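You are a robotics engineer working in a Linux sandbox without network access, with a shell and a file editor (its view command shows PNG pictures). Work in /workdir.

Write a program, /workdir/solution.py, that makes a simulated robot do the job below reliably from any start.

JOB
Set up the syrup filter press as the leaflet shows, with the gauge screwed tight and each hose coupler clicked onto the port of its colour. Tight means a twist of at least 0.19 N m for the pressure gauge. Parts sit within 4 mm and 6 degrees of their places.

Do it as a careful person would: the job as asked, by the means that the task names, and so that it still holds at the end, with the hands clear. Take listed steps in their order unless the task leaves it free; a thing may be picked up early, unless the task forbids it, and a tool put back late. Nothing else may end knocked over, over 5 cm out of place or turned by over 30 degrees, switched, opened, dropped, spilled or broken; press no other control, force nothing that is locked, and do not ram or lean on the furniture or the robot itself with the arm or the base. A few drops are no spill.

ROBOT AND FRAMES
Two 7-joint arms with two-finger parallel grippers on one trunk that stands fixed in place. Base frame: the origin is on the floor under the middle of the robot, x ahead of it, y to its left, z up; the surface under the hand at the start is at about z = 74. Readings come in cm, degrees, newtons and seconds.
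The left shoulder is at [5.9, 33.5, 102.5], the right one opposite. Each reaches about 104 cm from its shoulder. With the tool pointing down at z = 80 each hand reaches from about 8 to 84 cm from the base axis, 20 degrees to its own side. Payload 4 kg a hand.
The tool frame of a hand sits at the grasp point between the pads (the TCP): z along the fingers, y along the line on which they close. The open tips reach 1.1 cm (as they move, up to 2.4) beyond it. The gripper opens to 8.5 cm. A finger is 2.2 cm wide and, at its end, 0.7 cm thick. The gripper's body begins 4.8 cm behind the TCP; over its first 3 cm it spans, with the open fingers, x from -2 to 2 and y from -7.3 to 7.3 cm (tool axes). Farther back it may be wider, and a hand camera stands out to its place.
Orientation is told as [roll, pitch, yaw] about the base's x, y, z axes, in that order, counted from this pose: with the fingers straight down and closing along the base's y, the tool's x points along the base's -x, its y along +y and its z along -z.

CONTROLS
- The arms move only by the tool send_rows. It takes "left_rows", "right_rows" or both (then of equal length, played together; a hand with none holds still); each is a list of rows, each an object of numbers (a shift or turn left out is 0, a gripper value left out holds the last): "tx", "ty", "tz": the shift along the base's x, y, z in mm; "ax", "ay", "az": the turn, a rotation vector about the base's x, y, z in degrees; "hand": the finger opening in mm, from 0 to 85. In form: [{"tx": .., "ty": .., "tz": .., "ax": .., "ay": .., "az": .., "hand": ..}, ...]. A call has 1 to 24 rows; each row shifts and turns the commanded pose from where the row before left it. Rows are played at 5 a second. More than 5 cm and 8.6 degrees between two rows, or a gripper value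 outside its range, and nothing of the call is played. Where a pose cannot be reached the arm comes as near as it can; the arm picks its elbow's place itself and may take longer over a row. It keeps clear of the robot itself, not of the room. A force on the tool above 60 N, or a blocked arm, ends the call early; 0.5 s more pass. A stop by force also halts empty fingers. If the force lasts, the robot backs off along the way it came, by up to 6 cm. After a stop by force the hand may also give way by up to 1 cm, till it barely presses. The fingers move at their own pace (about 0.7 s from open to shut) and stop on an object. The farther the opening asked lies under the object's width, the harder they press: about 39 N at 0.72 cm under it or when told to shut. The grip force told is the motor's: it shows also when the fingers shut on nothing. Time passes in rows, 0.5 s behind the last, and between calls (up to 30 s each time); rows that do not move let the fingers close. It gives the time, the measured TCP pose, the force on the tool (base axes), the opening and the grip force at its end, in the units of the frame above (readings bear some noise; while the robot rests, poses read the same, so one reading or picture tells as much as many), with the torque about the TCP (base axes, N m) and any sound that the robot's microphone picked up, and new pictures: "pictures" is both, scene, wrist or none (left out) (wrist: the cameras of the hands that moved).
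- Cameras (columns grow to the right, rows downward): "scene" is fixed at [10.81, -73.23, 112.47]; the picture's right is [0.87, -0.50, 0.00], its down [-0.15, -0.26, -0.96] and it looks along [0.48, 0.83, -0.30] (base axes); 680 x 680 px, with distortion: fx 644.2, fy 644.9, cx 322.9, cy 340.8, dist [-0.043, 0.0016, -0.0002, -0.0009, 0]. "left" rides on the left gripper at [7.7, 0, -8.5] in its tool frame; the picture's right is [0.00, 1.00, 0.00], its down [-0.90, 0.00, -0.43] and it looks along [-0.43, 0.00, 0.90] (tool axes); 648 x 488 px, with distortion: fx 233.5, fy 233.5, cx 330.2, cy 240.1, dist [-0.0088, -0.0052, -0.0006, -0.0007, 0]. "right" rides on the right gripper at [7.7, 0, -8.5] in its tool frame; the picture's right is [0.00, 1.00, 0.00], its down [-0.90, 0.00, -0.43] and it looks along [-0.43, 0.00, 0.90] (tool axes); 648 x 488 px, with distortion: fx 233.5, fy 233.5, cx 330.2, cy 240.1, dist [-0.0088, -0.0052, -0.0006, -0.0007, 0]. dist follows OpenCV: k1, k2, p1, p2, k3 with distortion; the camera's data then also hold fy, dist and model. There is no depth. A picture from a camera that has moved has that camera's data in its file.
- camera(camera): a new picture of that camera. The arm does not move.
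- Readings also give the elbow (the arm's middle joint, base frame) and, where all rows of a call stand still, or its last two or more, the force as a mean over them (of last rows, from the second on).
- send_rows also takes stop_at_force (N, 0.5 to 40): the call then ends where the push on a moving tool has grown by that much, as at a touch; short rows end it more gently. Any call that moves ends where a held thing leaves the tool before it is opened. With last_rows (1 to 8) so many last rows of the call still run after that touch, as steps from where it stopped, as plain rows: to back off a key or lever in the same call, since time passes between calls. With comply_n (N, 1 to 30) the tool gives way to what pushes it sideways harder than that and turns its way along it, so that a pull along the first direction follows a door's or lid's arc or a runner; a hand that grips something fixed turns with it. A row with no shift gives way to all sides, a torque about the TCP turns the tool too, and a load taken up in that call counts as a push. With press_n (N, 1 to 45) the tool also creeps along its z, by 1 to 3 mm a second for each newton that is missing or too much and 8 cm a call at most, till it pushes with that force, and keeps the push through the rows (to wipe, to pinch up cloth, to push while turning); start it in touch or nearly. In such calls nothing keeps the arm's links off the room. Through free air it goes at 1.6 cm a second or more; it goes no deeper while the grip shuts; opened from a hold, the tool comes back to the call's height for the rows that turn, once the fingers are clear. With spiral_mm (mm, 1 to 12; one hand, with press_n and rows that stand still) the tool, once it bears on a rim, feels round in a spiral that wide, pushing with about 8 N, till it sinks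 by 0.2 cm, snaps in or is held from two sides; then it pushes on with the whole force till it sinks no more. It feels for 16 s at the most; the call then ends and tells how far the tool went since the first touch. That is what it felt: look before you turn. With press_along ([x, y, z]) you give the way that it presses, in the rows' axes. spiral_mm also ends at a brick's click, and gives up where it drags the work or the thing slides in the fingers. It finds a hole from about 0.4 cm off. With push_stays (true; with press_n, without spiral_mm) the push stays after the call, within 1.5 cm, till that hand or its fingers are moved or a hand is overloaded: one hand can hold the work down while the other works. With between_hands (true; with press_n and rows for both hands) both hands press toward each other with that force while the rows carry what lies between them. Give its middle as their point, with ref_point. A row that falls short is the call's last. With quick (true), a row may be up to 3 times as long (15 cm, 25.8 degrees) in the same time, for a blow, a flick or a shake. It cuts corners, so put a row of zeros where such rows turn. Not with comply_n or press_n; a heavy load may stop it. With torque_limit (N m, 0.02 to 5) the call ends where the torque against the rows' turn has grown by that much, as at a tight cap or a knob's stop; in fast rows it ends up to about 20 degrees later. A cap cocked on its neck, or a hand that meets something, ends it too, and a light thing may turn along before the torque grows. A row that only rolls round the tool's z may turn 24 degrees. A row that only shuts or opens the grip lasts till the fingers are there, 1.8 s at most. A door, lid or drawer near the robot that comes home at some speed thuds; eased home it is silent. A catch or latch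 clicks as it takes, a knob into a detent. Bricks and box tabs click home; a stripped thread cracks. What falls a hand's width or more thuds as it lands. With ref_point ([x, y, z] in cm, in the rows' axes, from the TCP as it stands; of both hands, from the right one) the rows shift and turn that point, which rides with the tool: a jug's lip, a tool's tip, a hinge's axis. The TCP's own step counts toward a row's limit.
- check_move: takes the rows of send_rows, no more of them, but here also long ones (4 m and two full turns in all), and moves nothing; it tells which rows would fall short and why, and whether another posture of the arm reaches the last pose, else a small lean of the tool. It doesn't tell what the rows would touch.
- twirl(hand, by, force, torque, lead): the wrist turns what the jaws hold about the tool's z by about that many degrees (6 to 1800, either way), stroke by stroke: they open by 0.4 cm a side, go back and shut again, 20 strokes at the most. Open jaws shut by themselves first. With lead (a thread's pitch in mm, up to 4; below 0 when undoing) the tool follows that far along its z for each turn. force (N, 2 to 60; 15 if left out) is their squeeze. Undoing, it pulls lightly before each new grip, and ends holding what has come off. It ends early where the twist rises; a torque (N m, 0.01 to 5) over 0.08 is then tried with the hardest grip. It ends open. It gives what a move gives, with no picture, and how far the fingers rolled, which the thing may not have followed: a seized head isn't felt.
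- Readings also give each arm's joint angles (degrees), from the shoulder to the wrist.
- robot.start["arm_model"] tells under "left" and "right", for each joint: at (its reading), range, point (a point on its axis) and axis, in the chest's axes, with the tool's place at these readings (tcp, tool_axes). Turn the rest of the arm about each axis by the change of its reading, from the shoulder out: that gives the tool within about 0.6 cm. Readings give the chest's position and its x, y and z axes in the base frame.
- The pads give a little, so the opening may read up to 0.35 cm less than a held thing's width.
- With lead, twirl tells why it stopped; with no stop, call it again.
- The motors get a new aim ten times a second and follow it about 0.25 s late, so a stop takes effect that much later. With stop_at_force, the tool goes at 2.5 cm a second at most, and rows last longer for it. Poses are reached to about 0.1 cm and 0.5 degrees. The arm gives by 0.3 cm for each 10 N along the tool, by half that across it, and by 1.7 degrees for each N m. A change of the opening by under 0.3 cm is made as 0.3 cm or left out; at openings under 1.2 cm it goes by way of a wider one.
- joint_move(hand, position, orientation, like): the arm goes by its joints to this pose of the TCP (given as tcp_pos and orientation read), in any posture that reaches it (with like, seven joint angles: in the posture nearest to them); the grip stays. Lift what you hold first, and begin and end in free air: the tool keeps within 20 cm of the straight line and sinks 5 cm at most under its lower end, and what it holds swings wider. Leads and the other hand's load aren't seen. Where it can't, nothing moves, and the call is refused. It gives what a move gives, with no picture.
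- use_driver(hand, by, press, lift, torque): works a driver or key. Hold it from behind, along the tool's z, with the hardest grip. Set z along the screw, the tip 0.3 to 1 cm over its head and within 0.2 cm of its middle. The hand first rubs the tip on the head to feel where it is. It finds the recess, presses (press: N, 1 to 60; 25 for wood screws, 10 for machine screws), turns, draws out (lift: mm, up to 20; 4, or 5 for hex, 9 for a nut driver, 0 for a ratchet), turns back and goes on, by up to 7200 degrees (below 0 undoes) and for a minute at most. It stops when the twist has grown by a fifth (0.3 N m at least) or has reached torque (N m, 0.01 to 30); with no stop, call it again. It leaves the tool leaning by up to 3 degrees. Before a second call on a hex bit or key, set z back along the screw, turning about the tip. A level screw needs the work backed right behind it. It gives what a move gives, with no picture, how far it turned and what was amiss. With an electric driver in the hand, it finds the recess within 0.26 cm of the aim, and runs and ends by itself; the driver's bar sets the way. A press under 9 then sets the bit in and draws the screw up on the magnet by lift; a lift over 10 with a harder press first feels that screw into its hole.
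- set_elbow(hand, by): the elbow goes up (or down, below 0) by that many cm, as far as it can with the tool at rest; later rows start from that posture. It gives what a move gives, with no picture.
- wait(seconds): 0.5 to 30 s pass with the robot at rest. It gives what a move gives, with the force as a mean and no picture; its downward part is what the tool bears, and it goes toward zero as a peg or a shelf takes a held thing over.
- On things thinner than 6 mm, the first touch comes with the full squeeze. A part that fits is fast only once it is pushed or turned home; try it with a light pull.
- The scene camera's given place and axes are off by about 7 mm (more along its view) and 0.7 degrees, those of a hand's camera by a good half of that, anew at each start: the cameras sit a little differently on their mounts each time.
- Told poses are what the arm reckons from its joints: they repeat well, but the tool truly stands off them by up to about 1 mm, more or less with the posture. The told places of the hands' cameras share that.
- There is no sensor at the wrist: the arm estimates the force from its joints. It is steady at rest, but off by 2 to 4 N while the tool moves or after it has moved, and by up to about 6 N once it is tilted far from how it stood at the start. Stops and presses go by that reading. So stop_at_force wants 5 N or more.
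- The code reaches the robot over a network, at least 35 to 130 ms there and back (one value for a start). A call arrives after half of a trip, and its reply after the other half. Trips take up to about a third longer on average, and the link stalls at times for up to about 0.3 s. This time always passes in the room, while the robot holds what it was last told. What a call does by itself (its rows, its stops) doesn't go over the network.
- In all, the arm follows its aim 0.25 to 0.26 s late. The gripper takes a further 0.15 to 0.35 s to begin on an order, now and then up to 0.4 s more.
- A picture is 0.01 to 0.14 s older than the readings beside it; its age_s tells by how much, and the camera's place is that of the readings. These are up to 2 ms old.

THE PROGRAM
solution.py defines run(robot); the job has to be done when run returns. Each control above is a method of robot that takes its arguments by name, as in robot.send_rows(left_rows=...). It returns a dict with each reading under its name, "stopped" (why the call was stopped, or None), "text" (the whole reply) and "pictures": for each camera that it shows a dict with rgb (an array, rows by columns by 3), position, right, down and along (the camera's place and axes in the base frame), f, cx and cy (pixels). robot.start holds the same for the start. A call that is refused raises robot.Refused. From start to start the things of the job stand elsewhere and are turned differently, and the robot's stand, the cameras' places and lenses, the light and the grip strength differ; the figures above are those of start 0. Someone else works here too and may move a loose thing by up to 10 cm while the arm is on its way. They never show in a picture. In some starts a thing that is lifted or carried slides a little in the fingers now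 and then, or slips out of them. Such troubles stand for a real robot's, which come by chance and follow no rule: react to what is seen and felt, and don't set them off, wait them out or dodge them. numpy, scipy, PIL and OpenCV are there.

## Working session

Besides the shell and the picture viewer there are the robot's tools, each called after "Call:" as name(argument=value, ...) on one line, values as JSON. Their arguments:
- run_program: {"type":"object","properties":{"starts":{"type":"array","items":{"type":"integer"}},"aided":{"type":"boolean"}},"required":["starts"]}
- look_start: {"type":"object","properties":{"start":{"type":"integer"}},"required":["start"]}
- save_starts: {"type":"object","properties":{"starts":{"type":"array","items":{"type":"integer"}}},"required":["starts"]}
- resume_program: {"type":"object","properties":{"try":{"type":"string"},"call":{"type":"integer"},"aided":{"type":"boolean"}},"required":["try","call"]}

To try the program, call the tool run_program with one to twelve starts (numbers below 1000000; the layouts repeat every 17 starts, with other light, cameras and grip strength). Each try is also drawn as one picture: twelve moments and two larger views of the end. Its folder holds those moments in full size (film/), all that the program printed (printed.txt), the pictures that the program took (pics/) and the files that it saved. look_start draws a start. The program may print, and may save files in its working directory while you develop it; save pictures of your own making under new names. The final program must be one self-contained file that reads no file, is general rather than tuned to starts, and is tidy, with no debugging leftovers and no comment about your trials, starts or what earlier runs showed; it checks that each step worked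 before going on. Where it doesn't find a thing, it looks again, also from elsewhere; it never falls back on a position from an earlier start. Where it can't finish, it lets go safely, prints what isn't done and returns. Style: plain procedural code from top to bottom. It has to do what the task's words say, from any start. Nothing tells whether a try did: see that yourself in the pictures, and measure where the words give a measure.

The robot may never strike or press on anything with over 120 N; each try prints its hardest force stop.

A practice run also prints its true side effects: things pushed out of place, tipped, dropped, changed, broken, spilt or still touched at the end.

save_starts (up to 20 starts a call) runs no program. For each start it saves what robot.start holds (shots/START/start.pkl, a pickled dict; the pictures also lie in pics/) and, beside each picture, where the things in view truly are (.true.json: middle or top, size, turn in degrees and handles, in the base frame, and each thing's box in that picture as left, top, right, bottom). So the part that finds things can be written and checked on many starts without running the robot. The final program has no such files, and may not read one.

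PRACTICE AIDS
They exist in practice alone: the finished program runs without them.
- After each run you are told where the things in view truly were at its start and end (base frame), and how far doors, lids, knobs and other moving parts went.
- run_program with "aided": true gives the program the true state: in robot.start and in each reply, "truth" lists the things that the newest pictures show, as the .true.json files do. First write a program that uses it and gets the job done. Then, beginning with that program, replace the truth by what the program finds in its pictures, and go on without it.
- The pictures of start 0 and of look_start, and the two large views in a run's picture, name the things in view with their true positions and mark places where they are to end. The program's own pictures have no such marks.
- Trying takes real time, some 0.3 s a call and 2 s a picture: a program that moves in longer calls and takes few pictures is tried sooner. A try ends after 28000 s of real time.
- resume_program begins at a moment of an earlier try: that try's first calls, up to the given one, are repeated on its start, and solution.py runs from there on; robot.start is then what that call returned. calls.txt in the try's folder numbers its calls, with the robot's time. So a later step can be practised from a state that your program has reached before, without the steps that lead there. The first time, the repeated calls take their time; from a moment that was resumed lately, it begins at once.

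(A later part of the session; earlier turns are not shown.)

```bash
cd /workdir && cat src/c_arm.py
```

```text
# ---------------------------------------------------------------- reach and clearance

UPPER_ARM, FOREARM, WRIST_TO_TCP = 42.1, 31.5, 31.0


def tool_pose(hand, reply=None):
    reply = reply or S.reply
    roll, pitch, yaw = reply[hand + "_orientation"]
    return frame(reply[hand + "_tcp_pos"], yaw, pitch, roll) @ FINGERS_DOWN


def posture(hand, tools):
    """Joint angles, elbow and wrist for tool poses, with the elbow up."""
    along = tools[..., :3, 2]
    wrist = tools[..., :3, 3] - WRIST_TO_TCP * along
    line = wrist - S.shoulder[hand]
    stretch = norm(line, axis=-1)
    out = unit(line * [1, 1, 0])
    inner = (UPPER_ARM ** 2 + stretch ** 2 - FOREARM ** 2) / (2 * UPPER_ARM * stretch)
    slope = np.arccos(line[..., 2] / stretch) - np.arccos(np.clip(inner, -1, 1))
    upper = np.sin(slope)[..., None] * out + np.cos(slope)[..., None] * UP
    elbow = S.shoulder[hand] + UPPER_ARM * upper
    fore, hinge = unit(wrist - elbow), np.cross(UP, out)
    knuckle = unit(np.cross(fore, along))

    def angle(first, second, axis):
        return np.arctan2((np.cross(first, second) * axis).sum(-1), (first * second).sum(-1))

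    joints = [-SIDE[hand] * np.arctan2(out[..., 1], out[..., 0]), slope, 0 * slope,
              angle(upper, fore, hinge), SIDE[hand] * angle(hinge, knuckle, fore),
              angle(fore, along, knuckle), SIDE[hand] * angle(knuckle, -tools[..., :3, 1], along)]
    return Record(joints=np.degrees(np.stack(joints, -1)), elbow=elbow, wrist=wrist, stretch=stretch)


def strain(hand, tools):
    """0 where the arm is at ease in a pose, 1 at the most that it is asked to do."""
    arm = posture(hand, tools)
    q = np.moveaxis(arm.joints, -1, 0)
    limits = [(arm.stretch, 66, 72.2), (arm.stretch, 36, 28), (abs(q[0]), 75, 110),
              (abs(q[4]), 90, 135), (q[5], 35, 16), (q[5], 100, 111), (abs(q[6]), 125, 155),
              (norm((arm.wrist - S.shoulder[hand])[..., :2], axis=-1), 24, 17), (arm.wrist[..., 0], 20, 10)]
    return np.maximum(np.max([(value - easy) / (most - easy) for value, easy, most in limits], 0), 0)


def skin(shape, step):
    """Points all over the surface of some solids."""
    points = []
    for solid in shape:
        lines = [np.linspace(-1, 1, int(np.ceil(2 * half / step)) + 1) for half in solid[3:6]]
        grid = np.array(list(product(*lines)))
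        grid = grid[abs(grid).max(1) == 1]
        if solid[6]:
            grid[:, :2] = unit(grid[:, :2]) * abs(grid[:, :2]).max(1, keepdims=True)
        points.append(solid[:3] + grid * solid[3:6])
    return np.vstack(points)


@lru_cache(None)
def hand_points(opening):
    """Points of the hand in the tool frame, and the room that each one needs."""
    groups = [(skin(finger_solids(opening), 1.1), 0.1), (skin(link_solids(opening), 1.9), 0.25),
              (skin(palm_solids(), 2.0), 0.7),
              (np.outer([-23, -25, -27], UP), 5.2), (np.outer([-29, -31], UP), 7.0)]
    return (np.vstack([points for points, _ in groups]),
            np.concatenate([np.full(len(points), room) for points, room in groups]))


def surroundings(*left_out, added=()):
    table = Record(pose=frame((60, 0, S.table)), solids=np.array([box(70, 150, (-20, 0))]))
    return gather([*others(*left_out), *added, table])


def room_for(world, poses, points, room=0.0):
    """The least spare room of some points that ride along, at each pose."""
    placed = points @ poses[:, :3, :3].transpose(0, 2, 1) + poses[:, None, :3, 3]
    gaps = distance(world, placed.reshape(-1, 3), np.max(room) + 3.0)
    return (gaps.reshape(len(poses), -1) - room).min(1)


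def clearance(hand, tools, opening, world):
    """The spare room of the hand and forearm at each tool pose."""
    tools = np.asarray(tools)
    points, room = hand_points(round(opening, 1))
    spare = [room_for(world, tools, points[part], room[part]) for part in (room < 1, room >= 1)]
    arm = posture(hand, tools)
    forearm = np.linspace(arm.wrist, arm.elbow, 8)
    spare.append(distance(world, forearm.reshape(-1, 3), 11.0).reshape(8, -1).min(0) - 8)
    return np.min(spare, 0)


def gap_to_other_arm(hand, tools):
    arm, other = posture(hand, tools), tool_pose(OTHER[hand])
    joints = [other[:3, 3], backed(other, WRIST_TO_TCP)[:3, 3], np.array(S.reply[OTHER[hand] + "_elbow"]),
              S.shoulder[OTHER[hand]]]
    theirs = np.vstack([np.linspace(a, b, 8) for a, b in zip(joints, joints[1:])])
    mine = np.concatenate([np.linspace(tools[:, :3, 3], arm.wrist, 6), np.linspace(arm.wrist, arm.elbow, 5)])
    return norm(mine[:, :, None] - theirs, axis=-1).min((0, 2))


# ---------------------------------------------------------------- ways through free air

def to_numbers(pose):
    """A pose as its place, the tilt of its z from the vertical, and a turn about that z."""
    tilt = unit(np.cross(UP, pose[:3, 2])) * lean(pose)
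    level = turned(pose, -tilt, pose[:3, 3])
    return np.r_[pose[:3, 3], tilt[:2], heading(level[:3, 0])]


def to_poses(numbers):
    tilt = Rotation.from_rotvec(np.c_[numbers[:, 3:5], np.zeros(len(numbers))], degrees=True)
    poses = np.tile(np.eye(4), (len(numbers), 1, 1))
    poses[:, :3, :3] = (tilt * Rotation.from_rotvec(np.outer(numbers[:, 5], UP), degrees=True)).as_matrix()
    poses[:, :3, 3] = numbers[:, :3]
    return poses


def row_counts(corners):
    legs = np.diff(corners, axis=0)
    return np.maximum(norm(legs[:, :3], axis=1) / 2.2, norm(legs[:, 3:], axis=1) / 7)


def detours(start, goal, rider):
    """The corners of ways that go up, back or upright between two tool poses, shortest first.

    The rider is a frame fixed to the tool whose tilt and turn change evenly on the way.
    """
    first, last = to_numbers(start @ rider), to_numbers(goal @ rider)
    turn, top, ways = wrap(last[5] - first[5]), max(first[2], last[2]), {}
    heights = [0, top, top + 3] + [S.table + h for h in (22, 28, 34, 40) if S.table + h > top + 4]
    for whole, height, back_one, back_two, upright in product(
            (turn, turn - np.copysign(360, turn)), heights, (0, 6, 13, 22), (0, 6, 13, 22), (0, 1)):
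        end = np.r_[last[:5], first[5] + whole]
        corners = np.array([first, first, end, end])
        corners[1:3, 2] = np.maximum(corners[1:3, 2], height)
        corners[1:3, 0] -= (back_one, back_two)
        corners[1:3, 3:5] *= 1 - upright
        ways[corners.round().tobytes()] = (row_counts(corners).sum() + 0.1 * (back_one + back_two), corners)
    return [corners for _, corners in sorted(ways.values(), key=lambda way: way[0])]


def paths(start, goal, riders):
    """Yields rows of tool poses from start to goal: plain detours first, then ones with scattered corners."""
    random = np.random.default_rng(0)
    for scatter, rider in product((0, 1, 2, 3), riders):
        for corners in detours(start, goal, rider):
            corners[1:3] += scatter * random.normal(size=(2, 6)) * (2, 4, 1.5, 10, 10, 12)
            legs = [np.linspace(a, b, int(np.ceil(count)) + 1)[1:]
                    for a, b, count in zip(corners, corners[1:], row_counts(corners))]
            yield to_poses(np.vstack([corners[:1], *legs])) @ inv(rider)


def off_table(places):
    """How far places lie outside of all the things that were seen to rest on the table."""
    return -np.array([cv2.pointPolygonTest(S.ground, place[:2], True) for place in places])


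def routes(hand, start, goal, opening, load=None):
    """Yields tool paths within reach that keep the hand and its load clear of all things.

    Those that keep the load over the table come first.
    """
    world, riders, ends = surroundings(load), [FINGERS_DOWN], np.array([start, goal])
    cargo = np.zeros((1, 3))
    if load is not None:
        held = inv(start) @ load.pose
        cargo = apply(held, skin(load.solids, 1.2))
        if lean(load.pose) < 25 and lean(goal @ held) < 25:
            riders.insert(0, shifted(held, -held[:3, 3]))

    def spare(tools):
        return np.array([clearance(hand, tools, opening, world), room_for(world, tools, cargo, 0.3),
                         gap_to_other_arm(hand, tools) - 17])

    room_at_ends, most = spare(ends) - 0.15, max(1.1, strain(hand, ends).max() + 0.05)
    for farthest in (np.inf,) if load is None else (max(off_table(ends[:, :3, 3]).max(), 0) + 1, np.inf):
        for tools in paths(start, goal, riders):
            if strain(hand, tools).max() > most or (load is not None and off_table(tools[:, :3, 3]).max() > farthest):
                continue
            if abs(np.diff(posture(hand, tools).joints, axis=0)).max(initial=0) > 30:
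                continue
            away = norm(tools[:, None, :3, 3] - ends[:, :3, 3], axis=2)
            needed = np.minimum((room_at_ends[:, None] + 0.15 * away).min(2), 1.5)
            if all((spare(tools[part]) >= needed[:, part]).all() for part in (np.s_[::4], np.s_[:])):
                yield tools


# ---------------------------------------------------------------- moving

CLICKED, SLIPPED, BUMPED = "snap", "left the tool", "bumped"


def call(name, **arguments):
    """Gives the robot an order, and notes what was heard or felt meanwhile; a refusal counts as a stop."""
    try:
        S.reply = getattr(S.robot, name)(**arguments)
    except S.robot.Refused as refusal:
        print('NOTE refused', refusal)  # DEV
        S.reply = {**S.reply, "heard": None, "stopped": str(refusal)}
    told = f"{S.reply.get('heard')} {S.reply['stopped']}"
    S.events.update(event for event in (CLICKED, SLIPPED) if event in told)
    return S.reply


def opening_of(hand):
    return S.reply[hand + "_grip_width"]


def force_on(hand):
    return np.array(S.reply[hand + "_ft_force"])


def rows_through(start, poses, step=4.5, turn_step=8.0):
    rows = []
    for pose in poses:
        shift, turn = difference(start, pose)
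        count = int(np.ceil(max(norm(shift) / step, norm(turn) / turn_step, 1)))
        values = np.r_[shift * 10, turn] / count
        rows += [dict(zip(("tx", "ty", "tz", "ax", "ay", "az"), values.tolist())) for _ in range(count)]
        start = pose
    return rows


def move(hand, poses, step=4.5, opening=None, **options):
    """Takes the tool through some poses, at the narrower opening; tells whether it got to the last one."""
    rows = rows_through(S.aim[hand], poses, step) + [{}]
    if opening is not None:
        rows.insert(0 if opening < opening_of(hand) else len(rows), {"hand": 10.0 * opening})
    for part in np.array_split(rows, int(np.ceil(len(rows) / 24))):
        if call("send_rows", **{hand + "_rows": list(part)}, **options)["stopped"]:
            break
    shift, turn = difference(poses[-1], tool_pose(hand))
    if S.reply["stopped"] or norm(shift) > 0.6 or norm(turn) > 3:
        S.aim[hand] = tool_pose(hand)
        return norm(shift) < 0.15 and norm(turn) < 1
    S.aim[hand] = poses[-1]
    return True


def take_up_drift(hand):
    """Draws the pose that is held to be commanded toward the measured one; for use in free air."""
    shift, turn = difference(S.aim[hand], tool_pose(hand))
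    S.aim[hand] = shifted(turned(S.aim[hand], 0.5 * turn, S.aim[hand][:3, 3]), 0.7 * shift)


def set_fingers(hand, opening):
    call("send_rows", **{hand + "_rows": [{"hand": 10.0 * opening}, {}, {}]})


def falls_short(hand, tools):
    waypoints = tools[np.unique(np.linspace(0, len(tools) - 1, 24).round().astype(int))]
    answer = S.robot.check_move(**{hand + "_rows": rows_through(S.aim[hand], waypoints, 400, 180)})
    return "would fall short" in answer["text"]


def travel(hand, goal, opening=None, load=None):
    """Goes to a tool pose through free air, and backs off from a touch; tells whether it got there."""
    start = tool_pose(hand)
    held = None if load is None else inv(start) @ load.pose
    for tools in islice(routes(hand, start, goal, min(opening_of(hand), opening or 8.5), load), 4):
        if falls_short(hand, tools):
            continue
        arrived = move(hand, tools, opening=opening)
        if S.reply["stopped"] and SLIPPED not in S.reply["stopped"]:
            S.events.add(BUMPED)
            here = norm((tools - S.aim[hand]) * (10, 10, 10, 1), axis=(1, 2)).argmin()
            move(hand, tools[here::-1][:4], 1.0)
        take_up_drift(hand)
        if load is not None:
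            load.pose = tool_pose(hand) @ held
        return arrived
    return False


def swing_to(hand, goal):
    """Goes by the joints into the elbow-up posture; for use high over the table."""
    angles = Rotation.from_matrix((goal @ FINGERS_DOWN)[:3, :3]).as_euler("xyz", degrees=True)
    call("joint_move", hand=hand, position=goal[:3, 3].tolist(), orientation=angles.tolist(),
         like=posture(hand, goal).joints.tolist())
    S.aim[hand] = tool_pose(hand)


def look(hand):
    return make_view(hand, {**S.reply, "pictures": S.robot.camera(camera=hand)["pictures"]})
```

```bash
cd /workdir && cat src/d_plan.py
```

```text
# ---------------------------------------------------------------- choosing a grip

APPROACH, LIFT, OPEN_BY = 5.0, 6.0, 1.2
DIRECT = 2.0  # a way that costs more is worse than laying the part down and gripping it anew


def side_grips(yaw, width, half, heights, floors, overhangs, most_tilt, breadth=None):
    """Grips across a width; the more of the gripped face lies under the pads, the less they cost.

    The face reaches half to either side and over some heights. The pads end at a floor
    height and overhang the edge of the face that is farther from the hand.
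    """
    breadth = breadth or half
    face = np.array(list(product(np.linspace(-breadth, breadth, 15), [0], np.linspace(*heights, 25))))
    for tilt, floor, overhang in product(span(most_tilt, 10), floors, overhangs):
        sine, cosine = np.sin(np.radians(tilt)), np.cos(np.radians(tilt))
        for side in {np.sign(tilt) or 1, np.sign(tilt) or -1}:
            tips = frame((side * (1.1 * abs(cosine) - half - overhang), 0, floor + 1.1 * abs(sine)), 0, tilt)
            x, _, z = apply(inv(tips), face).T
            covered = (abs(x) < 1.1) & (z > 0) & (z < 3.7)
            area = covered.mean() * 2 * breadth * np.ptp(heights)
            if area > 0.9:
                cost = 1.2 / area + 0.3 * abs(x[covered].mean()) + yaw / 225 + ((tilt - 10) / 130) ** 2
                tool = backed(frame(yaw=yaw) @ tips @ FINGERS_DOWN, tip_reach(width))
                yield Record(tool=tool, width=width, opening=width + OPEN_BY, slack=0.0, cost=cost)


@lru_cache(None)
def grips_on(kind):
    """The tool poses, in a part's frame, by which it can be held."""
    if kind in THICK:
        floors = (EAR_TOP + 0.3, TALL["frame"] + 0.25, TALL["waffle"] + 0.25)
        common = (EAR_TOP, TALL[kind]), floors, (-0.25, 0.25, 0.75, 1.25, 1.75), 90
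        return [*side_grips(0, TAB_WIDTH, THICK[kind] / 2, *common),
                *side_grips(90, THICK[kind], TAB_WIDTH / 2, *common)]
    if kind in COUPLERS:
        return list(side_grips(0, 2 * COUPLER_RADIUS, COUPLER_RADIUS, (0, 2.4), (0.3,), (-0.25, -0.8), 140, 0.5))
    return list(side_grips(0, GAUGE_WIDTH, 0.85, (1.35, 3.0), (0.6, 1.1), (0.25, 0.5, 0.8), 70, 0.5))


def pinch_pose(width, middle, flip, roll, tilt, depth, along, aside):
    """A tool pose across a coupler's axis, or from end to end where the width is its length."""
    if width == COUPLER_LENGTH:
        tips = frame((0, along, middle), pitch=90 + tilt / 4) @ frame((0, 0, -depth), 90 + flip)
    else:
        tips = frame((0, 0, middle + along), pitch=90 + tilt) @ frame((0, aside, -depth), flip)
    return backed(frame(yaw=roll) @ tips @ FINGERS_DOWN, tip_reach(width))


def pinches(part):
    """Yields the roomiest finger tip grips on a coupler that lies in a corner, by a random search."""
    world, random = surroundings(part), np.random.default_rng(0)
    top = heading(part.pose[2, :2])
    low, high = np.array([[top - 50, -60, 0.3, -0.6, -0.3], [top + 50, 60, 0.9, 0.6, 0.3]])
    styles = (2 * COUPLER_RADIUS, 1.2), (BARB_WIDTH, 3.7), (COUPLER_LENGTH, COUPLER_LENGTH / 2)
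    for (width, middle), hand, flip in product(styles, HANDS, (0, 180)):
        trials = random.uniform(low, high, (150, 5))
        for scatter in (0.15, 0.1, 0.06, 0.04, 0.02, 0):
            tools = np.array([pinch_pose(width, middle, flip, *trial) for trial in trials])
            placed = part.pose @ tools
            room = np.min([clearance(hand, placed, gap, world) for gap in (width, width + 0.9)], 0)
            hardest = strain(hand, np.array([placed, backed(placed, APPROACH), shifted(placed, LIFT * UP)])).max(0)
            costs = (3.0 - 4 * np.minimum(room, 0.3) - trials[:, 2] + abs(trials[:, 3:]) @ (0.3, 1)
                     + 20 * np.maximum(hardest - 0.9, 0))
            best = np.argsort(costs)[:10]
            jitter = random.normal(size=(60, 5)) * (high - low) * scatter
            trials = np.vstack([trials[best], np.clip(trials[random.choice(best, 60)] + jitter, low, high)])
        if room[best[0]] > -0.5:
            yield Record(tool=tools[best[0]], width=width, opening=width + 0.9, cost=costs[best[0]],
                         slack=max(0.05 - room[best[0]], 0))


def symmetries(kind):
    return np.array([frame(yaw=yaw) for yaw in range(0, 360, 180 if kind in THICK else 15)])


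def effort(hand, tools, slack=0.0):
    """The cost of the hardest among some tool poses (last axis); infinite out of reach."""
    most = strain(hand, tools).max(-1)
    return np.where(most <= 1 + slack / 2, 0.7 * most ** 2, np.inf)


def with_retreat(tools):
    """Adds the poses by which the open hand leaves the last of some tool poses."""
    last = tools[..., -1:, :, :]
    return np.concatenate([tools, backed(last, APPROACH / 2), backed(last, APPROACH)], -3)


def unobstructed(hand, options, costs, width, opening, world, slack):
    """Which rows of tool poses are within reach and, but for some slack, touch nothing."""
    left = np.flatnonzero(np.isfinite(costs))
    for keys, gap in ((np.s_[-3:-2], width), (np.s_[-3:], opening), (np.s_[:-3], width)):
        if len(left):
            spare = clearance(hand, options[left, keys].reshape(-1, 4, 4), gap, world)
            left = left[spare.reshape(len(left), -1).min(1) >= -slack]
    return left


def plans(part, goals, most=20.0, grips=None):
    """Yields ways to take a part and set it at one of the goals, the cheapest first, up to a cost."""
    world, turns, grips = surroundings(part), symmetries(part.kind), grips or grips_on(part.kind)
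    tools = np.array([grip.tool for grip in grips])[:, None, None]
    taking = np.array([shifted(part.pose, LIFT * UP), part.pose])
    keys = [with_retreat(way @ turns[:, None] @ tools) for way in [taking] + [goal.way for goal in goals]]
    efforts = {hand: [effort(hand, options) for options in keys] for hand in HANDS}
    queue = [(grip.cost + goal.cost + efforts[hand][0][g].min() + efforts[hand][n][g].min(), hand, g, n, ())
             for hand, (g, grip), (n, goal) in product(HANDS, enumerate(grips), enumerate(goals, 1))]

    @lru_cache(None)
    def free(hand, g, n):
        return unobstructed(hand, keys[n][g], efforts[hand][n][g], grips[g].width, grips[g].opening,
                            goals[n - 1].world if n else world, grips[g].slack)

    heapify(queue)
    while queue and queue[0][0] < most:
        cost, hand, g, n, checked = heappop(queue)
        grip, goal = grips[g], goals[n - 1]
        if checked:
            yield Record(hand=hand, grip=grip, tool=turns[checked[0]] @ grip.tool, goal=goal, cost=cost)
        elif len(free(hand, g, 0)) and len(free(hand, g, n)):
            firsts, lasts = free(hand, g, 0), free(hand, g, n)
            swing = (posture(hand, keys[0][g][firsts, 0]).joints[:, None]
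                     - posture(hand, keys[n][g][lasts, 0]).joints)
            total = efforts[hand][0][g][firsts, None] + efforts[hand][n][g][lasts] + norm(swing, axis=2) / 1000
            heappush(queue, (grip.cost + goal.cost + total.min(), hand, g, n, (firsts[total.min(1).argmin()],)))


def cheapest(part, goals, most):
    return next((plan.cost for plan in plans(part, goals, most)), np.inf)


def deliveries(hand, part, goals):
    """Yields the tool poses that take a held part to one of the goals, the cheapest first."""
    now, width = tool_pose(hand), opening_of(hand)
    for slack in (0.1, 0.25, 0.45):
        found = []
        for goal in goals:
            keys = with_retreat(goal.way @ symmetries(part.kind)[:, None] @ inv(part.pose) @ now)
            swing = norm(posture(hand, keys[:, 0]).joints - posture(hand, now).joints, axis=1)
            costs = goal.cost + effort(hand, keys, slack) + np.sqrt(swing) / 25
            found += [(costs[n], keys[n, :-2])
                      for n in unobstructed(hand, keys, costs, width, width + OPEN_BY, goal.world, slack)]
        for _, tools in sorted(found, key=lambda one: one[0])[:2]:
            yield tools


def on_stand(x, y, z, yaw=0.0):
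    return S.stand.pose @ frame((x, y, z), yaw)


def in_stand(part):
    return inv(S.stand.pose) @ part.pose


def along_rails(plate):
    return apply(in_stand(plate), (0, 0, EAR_LOW))[0]


def stack_end():
    """Where the plates that hang in the stand end, along its x."""
    return max([HEAD_FACE] + [along_rails(plate) + THICK[plate.kind] / 2 for plate in S.stack])


def stack_place(index):
    """Where the middle of a plate of the closed stack belongs, along the stand's x."""
    return HEAD_FACE + sum(THICK[kind] + 0.01 for kind in STACK[:index]) + THICK[STACK[index]] / 2


def pushed_stack(face):
    """The plates in the stand as they will be when pushed as far as a face."""
    pushed = []
    for plate in S.stack[::-1]:
        excess = max(along_rails(plate) + THICK[plate.kind] / 2 - face, 0)
        pushed.insert(0, thing(plate.kind, shifted(plate.pose, -excess * S.stand.pose[:3, 0])))
        face -= THICK[plate.kind]
    return pushed


def plate_goal(part, gap):
    """Down behind the stack and along the rails: home, or short of it by a gap, to be gripped anew."""
    half = THICK[part.kind] / 2
    end = stack_end() + gap + half if gap else stack_place(len(S.stack))
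    entry = end if gap else min(stack_end() + half + 0.7, (stack_end() + TAIL_FACE) / 2)
    top = PLATE_SEAT + max([EAR_TOP] + [TALL[plate.kind] for plate in S.stack]) + 0.8
    corners = (entry, top), (entry, PLATE_SEAT + 0.25), (end, PLATE_SEAT + 0.25), (end, PLATE_SEAT)
    cost = 0 if not gap else 1.0 + 0.1 * gap if end + half + 0.5 < TAIL_FACE else np.inf
    return Record(way=np.array([on_stand(x, 0, z) for x, z in corners]), cost=cost,
                  world=surroundings(part, *S.stack, added=pushed_stack(end - half)))


def port_pose(kind, height):
    return on_stand(PORT_X, PORT_Y if COLOUR[kind] == "green" else -PORT_Y, height)


def goals_for(part):
    """Where a part belongs: each goal has the part's way in, a cost, and what is in the way."""
    if part.kind in THICK:
        return [plate_goal(part, gap) for gap in (0, 2.2, 4.0)]
    if part.kind in COUPLERS:
        way = [port_pose(part.kind, PORT_TOP + 2), port_pose(part.kind, PORT_SEAT)]
    else:
        way = [on_stand(PORT_X, 0, z, yaw) for z, yaw in
               ((PIPE_TOP + 2, 0), (PIPE_SEAT, -30), (PIPE_SEAT, 30), (PIPE_SEAT, 0))]
    return [Record(way=np.array(way), cost=0, world=surroundings(part))]


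def seat_of(part):
    return goals_for(part)[0].way[-1]


def free_spots(part, count):
    """Roomy places on the table, well away from its edges."""
    spots = S.stand.pose[:3, 3] + level_shifts(44, 1)
    outside = off_table(spots)
    merit = (distance(gather(others(part)), spots + 3 * UP, 9.0) - 0.04 * norm(spots - S.stand.pose[:3, 3], axis=1)
             - np.where(outside < 0, 0.3 * np.maximum(outside + 4, 0), np.inf))
    for _ in range(count):
        best = spots[merit.argmax()]
        merit[norm(spots - best, axis=1) < 10] = -np.inf
        yield best


def resting_poses(kind):
    """The ways in which a part can be left on the table, about the origin."""
    points = skin(solids(kind), 0.3)
    for pitch, yaws in [(0, [0]), (GAUGE_TIPPED, range(0, 360, 30))] if kind == "gauge" else [(90, range(0, 360, 30))]:
        tipped = apply(frame(pitch=pitch), points)
        for yaw in yaws:
            yield frame(yaw=yaw) @ frame((-tipped[:, 0].mean(), 0, -tipped[:, 2].min()), pitch=pitch)


def rest_goal(part, pose, cost=0.0):
    return Record(way=np.array([shifted(pose, 5 * UP), shifted(pose, 0.1 * UP)]), cost=cost, world=surroundings(part))


def layovers(part, most):
    """Goals on the table from which a part can be gripped anew and brought to its place, up to a cost."""
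    found, present = [], part.pose
    for spot in free_spots(part, 4):
        for resting in resting_poses(part.kind):
            part.pose = shifted(resting, spot)
            if room_for(gather(others(part)), part.pose[None], skin(part.solids, 1.0))[0] > 0.8:
                found.append(rest_goal(part, part.pose, cheapest(part, goals_for(part), most)))
        part.pose, found = present, [goal for goal in found if goal.cost < most]
        if len(found) > 7:
            break
    return found
```

```bash
cd /workdir && cat src/e_steps.py
```

```text
# ---------------------------------------------------------------- looking round

SURVEY_HEIGHT = 39.0
LOOKOUTS = (44, 24, 0), (54, 17, 0), (40, 36, 25), (34, 20, 0)  # how far ahead and aside, and how far turned out
LIKELY = 0.2


def begin(robot):
    vars(S).clear()
    S.robot, S.reply, S.things, S.stack, S.table = robot, robot.start, [], [], TABLE_HEIGHT
    chest = frame(robot.start["chest position"])
    chest[:3, :3] = np.transpose(robot.start["chest axes"])
    S.shoulder = {hand: apply(chest, (6.0, 33.3 * SIDE[hand], 0)) for hand in HANDS}
    S.aim = {hand: tool_pose(hand) for hand in HANDS}
    S.mount = {hand: np.eye(4) for hand in HANDS}  # DEV
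    S.stand, S.parking, S.fitted, S.events = None, {}, [], set()


def travel_to_any(hand, tools, costs, opening=None):
    """Goes to the cheapest of some tool poses that is free and can be reached."""
    swing = norm(posture(hand, tools).joints - posture(hand, S.aim[hand]).joints, axis=1)
    costs = costs + effort(hand, tools[:, None]) + swing / 600
    order = [n for n in np.argsort(costs) if np.isfinite(costs[n])]
    world = surroundings()
    free = (n for n in order if clearance(hand, tools[n:n + 1], 8.5, world)[0] > 2.5)
    return any(travel(hand, tools[n], opening) for n in islice(free, 3))


@lru_cache(None)
def attitudes():
    """Tool poses at the origin in many orientations, and the tilt of each."""
    choices = [(0, 0)] + list(product((15, 30, 45, 60), range(0, 360, 30)))
    tools = [frame(yaw=toward, pitch=tilt) @ frame(yaw=turn - toward) @ FINGERS_DOWN
             for tilt, toward in choices for turn in range(0, 360, 30)]
    return np.array(tools), np.repeat([tilt for tilt, _ in choices], 12)


def park(hand, clear_of=None):
    """Takes a hand up and out to its own side, away from the stand and from a place."""
    middle = S.stand.pose[1, 3]
    wide = clear_of is not None and SIDE[hand] * (clear_of[1] - middle) > 14
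    if hand in S.parking and norm(S.aim[hand][:3, 3] - S.parking[hand].place) < 1 and S.parking[hand].wide >= wide:
        return True
    tools, tilts = attitudes()
    places = [(32, middle + SIDE[hand] * aside, S.table + 36) for aside in range(76 if wide else 44, 20, -8)]
    costs = np.concatenate([tilts / 60 + 0.4 * n for n in range(len(places))])
    if not travel_to_any(hand, np.vstack([shifted(tools, place) for place in places]), costs):
        return False
    S.parking[hand] = Record(place=S.aim[hand][:3, 3], wide=wide)
    return True


def view_of(hand, target, reach, turn=None, taken=()):
    """A picture of a place from about some distance, or None.

    turn is the yaw wished for the hand; the picture is to differ from those already taken.
    """
    tools, tilts = attitudes()
    tools = shifted(tools, target - tools[:, :3, :3] @ (3 - 0.1 * reach, 0, reach))
    world, eyes = surroundings(), tools[:, :3] @ (7.7, 0, -8.5, 1)
    costs = tilts / 80 + [2.0 * (first_hit(world, eye, target[None])[0] < 0.8) for eye in eyes]
    if turn is not None:
        costs += abs(wrap(heading(tools[:, :3, 1].T) - 90 - turn)) / 60
    for view in taken:
        costs += ramp(norm(eyes - view.told[:3, 3], axis=1), 16, 4)
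    park(OTHER[hand], target)
    return look(hand) if travel_to_any(hand, tools, costs, 8.5) else None


def look_at(target, reach, views):
    """Adds a picture of a place to some views, by the hand on its side if it can; tells whether it did."""
    for hand in sorted(HANDS, key=lambda hand: norm(S.shoulder[hand] - target) + 0.3 * norm(S.aim[hand][:3, 3] - target)):
        view = view_of(hand, target, reach, taken=views[-3:])
        if view:
            views.append(view)
            return True
    return False


def fit_leaflet(views):
    """Fits the leaflet together with the plinth that it stands on."""
    pair, shifts = [t for t in S.things if t.kind in ("leaflet", "plinth")], level_shifts(2.5, 0.25)
    best = shifts[sum(evidence(item, views, shifts, 1.0) for item in pair).argmax()]
    for item in pair:
        item.pose = shifted(item.pose, best)
    refine(pair, views, (0.4, 0.4, 0, 0, 0, 1.5), (3, 2, 1.5))


def find_press(views):
    """Finds the stand and the two racks and calibrates the cameras by them; tells whether all three fit."""
    S.things, S.mount = [], {hand: np.eye(4) for hand in HANDS}
    for kind in ("stand", *RACKS):
        S.things += filter(None, [detect(kind, views)])
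    if len(S.things) < 3:
        return False
    refine(S.things, views, (0.7, 0.7, 0, 0, 0, 3), (14, 10, 8, 5, 3, 2, 1.5), calibrate=HANDS)
    report('first', S.things, views)  # DEV
    return all(edge_share(item, views)[0] > 0.45 for item in S.things)


def survey():
    """Looks from high up, from place after place, till the things of the job are found; tells whether they are."""
    views = [make_view(hand, S.reply) for hand in HANDS]
    middle = np.mean([S.aim[hand][1, 3] for hand in HANDS]) + 7
    for ahead, aside, yaw in LOOKOUTS:
        for hand in HANDS:
            height = S.table + SURVEY_HEIGHT
            move(hand, [shifted(S.aim[hand], (-2, 0, max(0, height - S.aim[hand][2, 3])))])
            swing_to(hand, frame((ahead, middle + aside * SIDE[hand], height), 180 + yaw * SIDE[hand], 26) @ FINGERS_DOWN)
        views = views[-4:] + [look(hand) for hand in HANDS]
        if find_press(views):
            break
    else:
        return False
    S.stand, *racks = S.things
    leaflet = detect("leaflet", views)
    S.things += [leaflet, thing("plinth", leaflet.pose @ inv(LEAFLET_ON_PLINTH))]
    for hand, rack in zip(HANDS[::-1], sorted(racks, key=lambda rack: rack.pose[1, 3])):
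        views += filter(None, [view_of(hand, rack.pose[:3, 3] + 16 * UP, 9, -90 * SIDE[hand])])
    refine([S.stand, *racks], views, (0.7, 0.7, 0, 0, 0, 3), (8, 5, 3, 2, 1.5, 1.5), calibrate=HANDS)
    fit_leaflet(views)
    report('second', S.things, views)  # DEV
    S.things = others(*racks)
    for rack in racks:
        S.things.append(thing(rack.kind.replace("rack", "holder"), rack.pose))
        S.things += [thing(kind, rack.pose @ frame(slot)) for kind, slot in zip(RACKS[rack.kind], slots(rack.kind))]
    for item in S.things:
        item.seen = True
    for kind in FITTINGS:
        part = detect(kind, views)
        report('glimpse', [part] if part else [], views)  # DEV
        if part and part.score > LIKELY:
            S.things.append(part)
    corners = np.vstack([apply(t.pose, skin(t.solids, 30)) for t in S.things])
    S.ground = cv2.convexHull(corners[:, :2].astype(np.float32))
    return True


def with_riders(base):
    """A thing and the parts that rest on it."""
    solid = gather([base])
    return [base] + [t for t in S.things if t.kind in COLOUR and t.pose[2, 3] > S.table + 0.5
                     and room_for(solid, t.pose[None], skin(t.solids, 2))[0] < 0.3]


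def follow_if_moved(group, views):
    """Where things that move as one are in sight but not as known, searches for them and takes a clear fit."""
    def share():
        votes, counts = zip(*[edge_votes(item, views) for item in group])
        return np.sum(votes) / sum(counts) if sum(counts) > 150 else np.nan

    def place(poses):
        for item, pose in zip(group, poses):
            item.pose = pose

    known = best = np.array([item.pose for item in group])
    print('share', group[0].kind, round(share(), 2))  # DEV
    if not share() < 0.3:
        return
    for reach, step, blur in ((11, 0.5, 2.0), (1.0, 0.2, 1.0), (0.3, 0.1, 0.5)):
        shifts, fits = level_shifts(reach, step), []
        for yaw in span(3 * reach, 4 * step):
            poses = turned(best, yaw * UP, best[0, :3, 3])
            place(poses)
            scores = sum(evidence(item, views, shifts, blur) for item in group)
            fits.append((scores.max(), shifted(poses, shifts[scores.argmax()])))
        best = max(fits, key=lambda fit: fit[0])[1]
    place(best)
    print('MOVED', group[0].kind, round(share(), 2), *difference(known[0], best[0]))  # DEV
    if not share() > 0.45:
        place(known)


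def overviews(near):
    """Places to look at: one where a thing was last, then others all round the stand."""
    places = [S.stand.pose[:3, 3] + (ahead, aside, 0) for ahead, aside in product((-12, 8), (0, -20, 20, -42, 42))]
    return [np.r_[place[:2], S.table + 8] for place in sorted([near, *places], key=lambda place: norm(place - near))]


def find_on_table(part, views):
    """A coupler or the upright gauge on the table, confirmed from close by, or None."""
    guess = detect(part.kind, views)
    report('found', [guess] if guess else [], views)  # DEV
    if guess and guess.score > LIKELY and look_at(apply(guess.pose, 2 * UP), 10, views):
        guess = detect(part.kind, views[-2:])
        if guess and guess.score > LIKELY and track(guess, views[-1]):
            return guess
    return None


def find_fallen(part, views, least):
    """A part in any pose, confirmed from two sides with at least some share of its edges, or None."""
    guess, close = locate(part, views), []
    report('guess', [guess], views)  # DEV
    if guess.score < LIKELY:
        return None
    S.things.append(guess)
    for _ in range(2):
        look_at(apply(guess.pose, patches(part.kind).middle), 18 if part.kind in THICK else 10, close)
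    S.things, guess.source = others(guess), part.source
    guess = locate(guess, views[-2:] + close if part.kind in THICK or len(close) < 2 else close)
    report('located', [guess], close)  # DEV
    return guess if close and is_seen(guess, close) and (guess.score > least or part.kind in COUPLERS) else None


def find(part):
    """Looks for a loose part afresh, from place after place; tells whether it is found."""
    S.things, views = others(part), []
    as_laid_out = part.kind in COUPLERS or (part.kind == "gauge" and not part.fell and lean(part.pose) < 10)
    for place in overviews(part.pose[:3, 3]):
        if not look_at(place, 22, views):
            continue
        for base in [t for t in S.things if t.kind.endswith(("stand", "holder"))]:
            follow_if_moved(with_riders(base), views[-3:])
        found = find_on_table(part, views[-3:]) if as_laid_out else None
        if not found and len(views) > 2:
            found = find_fallen(part, views[-4:], 0.56 - 0.02 * len(views))
        if found:
            part.pose, part.seen = found.pose, True
            S.things.append(part)
            return True
    return False
```

```bash
cd /workdir && cat src/f_steps.py
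```

```text
# ---------------------------------------------------------------- close looks

def is_seen(part, views):
    """Whether close views show a part as its pose says."""
    if part.kind in COUPLERS:
        return (edge_share(part, views)[0] > 0.25 and colour_share(part, views)[0] > 0.6
                and spill(part, views)[0] < (0.15 if part.pose[2, 3] < S.table + 5 else 1))
    return edge_share(part, views)[0] > (0.47 if part.kind == "gauge" else 0.38)


def track(part, view):
    """Fits a resting part to a close view; tells whether it is about where it was expected.

    A view from low down tells little about how far off the part is, so that stays as it was known.
    """
    pivot = part.pose[:3, 3]
    poses = [turned(part.pose, yaw * UP, pivot) for yaw in span(12 if part.kind in COUPLERS else 3, 3)]
    best_pose(part, [view], poses, level_shifts(0.7, 0.1), 1.0, evidence if part.kind == "gauge" else likeness)
    refine([part], [view], (0.3, 0.3, 0, 0, 0, 3), (3, 2, 1.5))
    part.seen = is_seen(part, [view])
    report('track', [part], [view])  # DEV
    ray = unit(pivot - view.told[:3, 3])
    ahead = unit(ray * (1, 1, 0))
    part.pose = shifted(part.pose, ahead * (ahead @ (pivot - part.pose[:3, 3])) * ramp(-ray[2], 0.8, 0.35))
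    return part.seen


def track_stand(view, *also_on_it):
    """Fits the stand to a view, and takes along what is on it."""
    follow_if_moved([S.stand, *S.stack, *S.fitted, *also_on_it], [view])
    before = S.stand.pose
    refine([S.stand], [view], (0.15, 0.15, 0, 0, 0, 0.7), (5, 3, 2, 1.5))
    for part in (*S.stack, *S.fitted, *also_on_it):
        part.pose = S.stand.pose @ inv(before) @ part.pose
    report('stand', [S.stand], [view])  # DEV


def track_held(hand, part, view):
    """Finds how a part sits between the pads: as it was taken, unless it has clearly slid by its weight."""
    pads, fits = tool_pose(hand) @ frame((0, 0, 1.2)), []
    was = part.pose  # DEV
    when_lifted = part.source @ inv(part.pose) @ pads
    downs = unit(np.array([when_lifted[2, :3], pads[2, :3]]) * (-1, 0, -1)) @ pads[:3, :3].T
    for slides in (NO_SHIFT, np.vstack([downs * length for length in np.arange(0.3, 1.7, 0.1)])):
        best_pose(part, [view], [part.pose], slides, 1.0, evidence)
        refine([part], [view], (0.1, 0.1, 0.1, 0.7, 1.5, 0.7), (4, 3, 2), pads)
        fits.append((evidence(part, [view])[0], part.pose))
    part.pose = fits[int(fits[1][0] > 1.1 * max(fits[0][0], 0) + 6)][1]
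    print('held scores', fits[0][0].round(1), fits[1][0].round(1))  # DEV
    print('held moved', *[pads[:3, :3].T @ v for v in difference(was, part.pose)])  # DEV
    report('held', [part], [view])  # DEV


# ---------------------------------------------------------------- taking and bringing

PRESS_GIVE = 0.05  # how far a press leaves the commanded pose under the tool at least, for each newton
MOST_SLIDE = 1.6  # how much lower than thought a part may hang in the fingers


def is_loaded(hand):
    return opening_of(hand) > 0.6 and S.reply[hand + "_grip_force"] > 8


def holding(hand):
    return is_loaded(hand) and not S.events & {SLIPPED, BUMPED}


def height_over(hand, tool):
    return tool_pose(hand)[2, 3] - tool[2, 3]


def carry(hand, part, tools, step=0.6, **options):
    """Moves a part as long as it is held; tells whether it got to the last pose."""
    if not holding(hand):
        return False
    held = inv(tool_pose(hand)) @ part.pose
    arrived = move(hand, tools, step, **options)
    part.pose = tool_pose(hand) @ held
    return arrived and holding(hand)


def rise_to(hand, pose):
    """Takes the open hand up in two goes, since a press leaves the commanded pose uncertain."""
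    for _ in range(2):
        move(hand, [pose], 0.6)
        S.aim[hand] = tool_pose(hand)


def let_go(hand, rise=0.0):
    if is_loaded(hand):
        set_fingers(hand, min(opening_of(hand) + OPEN_BY - 0.2, 8.5))
    if rise:
        rise_to(hand, shifted(S.aim[hand], rise * UP))
    move(hand, [backed(S.aim[hand], APPROACH)], 1.0)


def grasp(part, goals, grips=None):
    """Closes a hand on a part by a grip that suits one of the goals; returns the hand, or None."""
    part.seen = False
    for plan in islice(plans(part, goals, grips=grips), 6):
        hand, grip = plan.hand, plan.grip
        print('PLAN', part.kind, describe(plan))  # DEV
        park(OTHER[hand], part.pose[:3, 3])
        if BUMPED in S.events or travel(hand, backed(part.pose @ plan.tool, APPROACH), grip.opening):
            break
    else:
        return None
    if BUMPED in S.events or not track(part, look(hand)):
        return None
    tool, part.source, part.seen = part.pose @ plan.tool, part.pose, False
    move(hand, [backed(tool, APPROACH - 1), tool], 0.5, stop_at_force=10)
    if norm(difference(tool, tool_pose(hand))[0]) < 0.3:
        set_fingers(hand, 0)
        if abs(opening_of(hand) - grip.width) < 0.45:
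            off_middle = apply(inv(plan.tool), COUPLER_LENGTH / 2 * UP)[1] * (part.kind in COUPLERS)
            part.pose = shifted(part.pose, -off_middle * tool[:3, 1])
            return hand
        set_fingers(hand, grip.opening)
    move(hand, [backed(tool, APPROACH)], 1.0)
    return None


def pick_up(part, goals, grips=None):
    hand = grasp(part, goals, grips)
    if hand:
        carry(hand, part, [shifted(S.aim[hand], LIFT * UP)], 1.0)
    return hand if hand and holding(hand) else None


def bring_over(hand, part, make_goals):
    """Carries a part over a goal and lines it up by sight; returns the tool's way in, or None."""
    for attempt in range(5):
        for tools in deliveries(hand, part, make_goals(part)):
            shift, turn = difference(tool_pose(hand), tools[0])
            if attempt and norm(shift) < 0.8 and norm(turn) < 4:
                return tools
            if travel(hand, tools[0], load=part) or not holding(hand):
                break
        else:
            break
        if not holding(hand):
            break
        view = look(hand)
        track_held(hand, part, view)
        track_stand(view)
    return None


def insert(hand, part, make_goals, enter):
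    """Brings a held part to a goal and sets it in by a given means, in up to three goes."""
    for _ in range(3):
        tools = bring_over(hand, part, make_goals) if holding(hand) else None
        if tools is None:
            break
        if enter(hand, part, tools):
            return holding(hand)
        carry(hand, part, [shifted(S.aim[hand], -height_over(hand, tools[0]) * UP)])
    return False


def touch_down(hand, part, tools):
    """Lowers a part till it rests; tells whether it does so at about the goal's height."""
    resting = tools[-1] @ inv(tool_pose(hand)) @ part.pose
    carry(hand, part, [tools[0], shifted(tools[-1], -MOST_SLIDE * UP)], 0.25, stop_at_force=6)
    if height_over(hand, tools[-1]) > MOST_SLIDE:
        return False
    part.pose = resting
    return True


def set_down(hand, part, goals):
    """Lays a held part down at one of some goals; tells whether that worked."""
    if not insert(hand, part, lambda _: goals, touch_down):
        return False
    let_go(hand)
    return True


def empty_hand(hand, part):
    """Puts a part that is still held back, else on a free spot, else on whatever lies below."""
    on_table = [shifted(resting, spot) for spot in free_spots(part, 3) for resting in resting_poses(part.kind)]
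    for poses in ([part.source], on_table):
        S.events.clear()
        if not is_loaded(hand) or set_down(hand, part, [rest_goal(part, pose) for pose in poses]):
            return
    move(hand, [shifted(S.aim[hand], (S.table - S.aim[hand][2, 3]) * UP)], 0.5, stop_at_force=6)
    let_go(hand)


def push_down(hand, force, poses=(), **options):
    """Presses down with a force, standing still or going through some poses, and eases off again."""
    rows = rows_through(S.aim[hand], poses) or 8 * [{}]
    if call("send_rows", **{hand + "_rows": rows}, press_n=force, press_along=[0, 0, -1], **options)["stopped"]:
        S.aim[hand] = tool_pose(hand)
    else:
        aim = [S.aim[hand], *poses][-1]
        reached = shifted(aim, height_over(hand, aim) * UP)
        S.aim[hand] = shifted(reached, -PRESS_GIVE * force * UP)
        move(hand, [reached])


def lay_over(part):
    """Moves a part to where it can be gripped well, unless it lies so; tells whether it had to."""
    enough = DIRECT + 2 * (part.kind in THICK)
    if cheapest(part, goals_for(part), enough) < enough:
        return False
    goals = layovers(part, enough - 0.2)
    grips = list(pinches(part)) if part.kind in COUPLERS and cheapest(part, goals, 20) > 20 else None
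    if next(plans(part, goals, grips=grips), None) is None:
        return False
    hand = pick_up(part, goals, grips)
    if hand:
        set_down(hand, part, goals)
    return True


# ---------------------------------------------------------------- plates

def plate_offsets(plate):
    """How far the next plate is from its place: along the rails, across or up, and in degrees."""
    x, y, z = apply(in_stand(plate), (0, 0, TALL[plate.kind] / 2)) - (0, 0, PLATE_SEAT + TALL[plate.kind] / 2)
    yaw = wrap(2 * heading(in_stand(plate)[:3, 0])) / 2
    return abs(x - stack_place(len(S.stack))), np.hypot(y, z), np.hypot(yaw, lean(plate.pose))


def is_hanging(plate):
    along, across, angle = plate_offsets(plate)
    return along < TAIL_FACE - HEAD_FACE and across < 1 and angle < 12


def is_home(plate):
    along, across, angle = plate_offsets(plate)
    return np.hypot(along, across) < 0.3 and angle < 4


def track_hanging(plate, view):
    """Fits a plate that has been let go on the rails."""
    ears = frame((0, 0, EAR_LOW))
    settled = shifted(plate.pose, (S.stand.pose[2, 3] + RAIL_TOP - (plate.pose @ ears)[2, 3]) * UP)
    upright = frame((settled @ ears)[:3, 3], heading(settled[:3, 0])) @ inv(ears)
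    best_pose(plate, [view], [settled, upright], level_shifts(0.4, 0.1), 1.0)
    refine([plate], [view], (0.3, 0.3, 0.1, 2, 2, 2), (3, 2, 1.5), plate.pose @ ears)
    plate.seen = is_seen(plate, [view])


def lower_plate(hand, plate, tools):
    """Lowers a plate till its ears are just over the rails, then takes it along them."""
    if carry(hand, plate, [tools[0], shifted(tools[1], MOST_SLIDE * UP)], stop_at_force=8):
        carry(hand, plate, tools[1:2], 0.3, stop_at_force=8)
    early = height_over(hand, tools[1])
    if early > MOST_SLIDE:
        return False
    if S.reply["stopped"]:
        slid = (early + 0.35) * UP
        plate.pose, tools = shifted(plate.pose, -slid), shifted(tools, slid)
    carry(hand, plate, tools[1:], 0.3, stop_at_force=8)
    return True


def slide_home(hand, plate):
    """Takes a plate that hangs on the rails along them to the stack."""
    way = goals_for(plate)[0].way[1:] @ frame(yaw=0 if in_stand(plate)[0, 0] > 0 else 180)
    carry(hand, plate, [shifted(S.aim[hand], 0.25 * UP), *way[1:] @ inv(plate.pose) @ tool_pose(hand)],
          0.3, stop_at_force=8)


def hang_plate(plate):
    """One go at hanging a plate against the stack, and a look at how it hangs."""
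    home, hand = goals_for(plate)[:1], None
    if is_home(plate):
        pass
    elif is_hanging(plate) and cheapest(plate, home, 20) < 20:
        hand = grasp(plate, home)
        if hand:
            slide_home(hand, plate)
    elif not lay_over(plate):
        hand = pick_up(plate, goals_for(plate))
        hand = hand if hand and insert(hand, plate, goals_for, lower_plate) else None
    if hand:
        let_go(hand)
        view = look(hand)
        track_stand(view, plate)
        track_hanging(plate, view)
        report('placed', [plate], [view])  # DEV
    plate.done = plate.seen and is_home(plate)


# ---------------------------------------------------------------- couplers

def click_on(hand, coupler, tools):
    """Sets a coupler over its port; tells whether it sits on the port, clicked or not."""
    if carry(hand, coupler, [tools[0], shifted(tools[-1], -0.9 * UP)], 0.2, stop_at_force=6) or not holding(hand):
        return False
    held = inv(tool_pose(hand)) @ coupler.pose
    if height_over(hand, tools[-1]) > 0.75:
        push_down(hand, 15, spiral_mm=5)
    coupler.pose = tool_pose(hand) @ held
    return CLICKED in S.events or -0.55 < height_over(hand, tools[-1]) < 0.75


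def grip_barb(hand, coupler):
    """Shifts the grip from a standing coupler's body to its barb, where the fingers bear on its collar."""
    collar = gather([Record(pose=port_pose(coupler.kind, PORT_SEAT + 0.15), solids=coupler.solids[:2])])
    tools = np.array([shifted(S.aim[hand], rise * UP) for rise in np.arange(1.0, 6, 0.1)])
    clear = room_for(collar, tools, skin(finger_solids(BARB_WIDTH), 0.3)) > 0.1
    set_fingers(hand, 2 * COUPLER_RADIUS + OPEN_BY)
    rise_to(hand, tools[clear.argmax()])
    set_fingers(hand, 0)
    return abs(opening_of(hand) - BARB_WIDTH) < 0.6


def press_home(hand, coupler):
    """Presses a coupler that sits on its port harder and harder; tells whether it has clicked."""
    seated = S.aim[hand][2, 3]
    for force in (20, 28):
        if CLICKED not in S.events and S.aim[hand][2, 3] > seated - 0.3:
            push_down(hand, force)
    if CLICKED not in S.events and grip_barb(hand, coupler):
        for force in (36, 45, 45):
            if CLICKED not in S.events:
                push_down(hand, force)
    return CLICKED in S.events


def fit_coupler(coupler):
    """One go at clicking a coupler onto its port."""
    hand = None if lay_over(coupler) else pick_up(coupler, goals_for(coupler))
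    if hand and insert(hand, coupler, goals_for, click_on):
        coupler.done = press_home(hand, coupler)
        coupler.pose = seat_of(coupler)
        let_go(hand, 1.5)


# ---------------------------------------------------------------- gauge

THREAD_PITCH, TIGHT = 0.15, 0.19


def pipe_turn(tool, angle):
    """A tool pose, turned about the pipe and lowered or raised as the thread leads."""
    return shifted(turned(tool, angle * UP, on_stand(PORT_X, 0, 0)[:3, 3]), THREAD_PITCH * angle / 360 * UP)


def stroke_angles(hand, gauge, tool):
    """The angles, in tightening order, through which the hand is free to turn about the pipe."""
    ends = []
    for side in (1, -1):
        angles = side * np.arange(6, 85, 6)
        tools = np.array([pipe_turn(tool, angle) for angle in angles])
        free = (strain(hand, tools) < 0.9) & (clearance(hand, tools, GAUGE_WIDTH + OPEN_BY, surroundings(gauge)) > 0.3)
        ends.append(side * max(30, 6 * np.cumprod(free).sum()))
    return np.linspace(*ends, int(np.ceil((ends[0] - ends[1]) / 7.5)) + 1)


def start_thread(hand, gauge, tools):
    """Sets the gauge on the pipe, turns it under a light push, and tells by a pull whether it has caught."""
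    angles = stroke_angles(hand, gauge, tools[-1])
    carry(hand, gauge, [pipe_turn(tools[0], angle) for angle in np.linspace(0, angles[0], 12)])
    seated = pipe_turn(tools[-1], angles[0])
    missed = carry(hand, gauge, [shifted(seated, -0.4 * UP)], 0.15, stop_at_force=6)
    held = inv(tool_pose(hand)) @ gauge.pose
    if missed or not holding(hand) or height_over(hand, seated) > 0.8 + MOST_SLIDE:
        return False
    if gauge.misses:
        push_down(hand, 9, spiral_mm=5)
    push_down(hand, 6, [pipe_turn(S.aim[hand], angle - angles[0]) for angle in angles[1:]])
    gauge.pose, turned_in = tool_pose(hand) @ held, S.aim[hand]
    if carry(hand, gauge, [shifted(turned_in, 0.8 * UP)], 0.08, stop_at_force=7):
        gauge.misses += 1
        return False
    carry(hand, gauge, [turned_in])
    gauge.stroke = [pipe_turn(shifted(turned_in, -0.15 * UP), angle - angles[-1]) for angle in angles]
    return True


def release_twist(hand):
    """Opens the fingers and tells the twist that they bore."""
    twist = S.reply[hand + "_wrist_torque"][2]
    set_fingers(hand, GAUGE_WIDTH + 1.0)
    return twist - S.reply[hand + "_wrist_torque"][2]


def screw_in(hand, stroke):
    """Turns the gauge stroke by stroke till it has twice in a row borne well over the twist that is asked."""
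    borne = [0, release_twist(hand)]
    for _ in range(int(2500 / (7.5 * len(stroke))) + 6):
        here = np.argmin([norm(difference(S.aim[hand], tool)[1]) for tool in stroke])
        move(hand, stroke[here::-1])
        take_up_drift(hand)
        set_fingers(hand, 0)
        if abs(opening_of(hand) - GAUGE_WIDTH) > 0.45:
            return False
        if borne[-1] > 1.5 * TIGHT or not move(hand, stroke[1:], torque_limit=0.6):
            move(hand, [pipe_turn(S.aim[hand], -angle) for angle in range(1, 11)])
        borne.append(release_twist(hand))
        print('twist', round(borne[-1], 2))  # DEV
        if borne[-2] > 1.5 * TIGHT and borne[-1] > 2 * TIGHT:
            return True
    return False


def fit_gauge(gauge):
    """One go at screwing the gauge onto its pipe, or at going on with that."""
    if gauge.threaded and norm(difference(gauge.pose, seat_of(gauge))[0]) < 0.8:
        hand = grasp(gauge, goals_for(gauge))
        if hand:
            gauge.stroke = [pipe_turn(S.aim[hand], angle) for angle in stroke_angles(hand, gauge, S.aim[hand])]
    else:
        hand = None if lay_over(gauge) else pick_up(gauge, goals_for(gauge))
        gauge.threaded = bool(hand) and insert(hand, gauge, goals_for, start_thread)
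    if hand and gauge.threaded:
        gauge.done = screw_in(hand, gauge.stroke)
        gauge.pose = seat_of(gauge)
        let_go(hand)


# ---------------------------------------------------------------- the job

GOES = 12


def note_installed(part):
    if part.kind in THICK:
        for earlier, pushed in zip(S.stack, pushed_stack(along_rails(part) - THICK[part.kind] / 2)):
            earlier.pose = pushed.pose
    (S.stack if part.kind in THICK else S.fitted).append(part)


def install(kind):
    """Has goes at one step of the leaflet till it is seen, heard or felt to have worked; tells whether it has."""
    step = hang_plate if kind in THICK else fit_coupler if kind in COUPLERS else fit_gauge
    part = min([t for t in others(*S.stack) if t.kind == kind], key=lambda t: norm(in_stand(t)[:3, 3]),
               default=thing(kind, S.stand.pose))
    for go in range(GOES):
        if not (part.seen or find(part)):
            return False
        if go: print('AGAIN', kind)  # DEV
        S.events.clear()
        step(part)
        part.fell |= SLIPPED in S.events
        for hand in filter(is_loaded, HANDS):
            empty_hand(hand, part)
        if part.done:
            note_installed(part)
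            return True
    return False


def run(robot):
    begin(robot)
    to_do = [*STACK, *FITTINGS]
    if survey():
        while to_do and install(to_do[0]):
            del to_do[0]
        for hand in HANDS:
            park(hand)
    print("Not done: " + ", ".join(to_do) if to_do else "The press is set up.")
```

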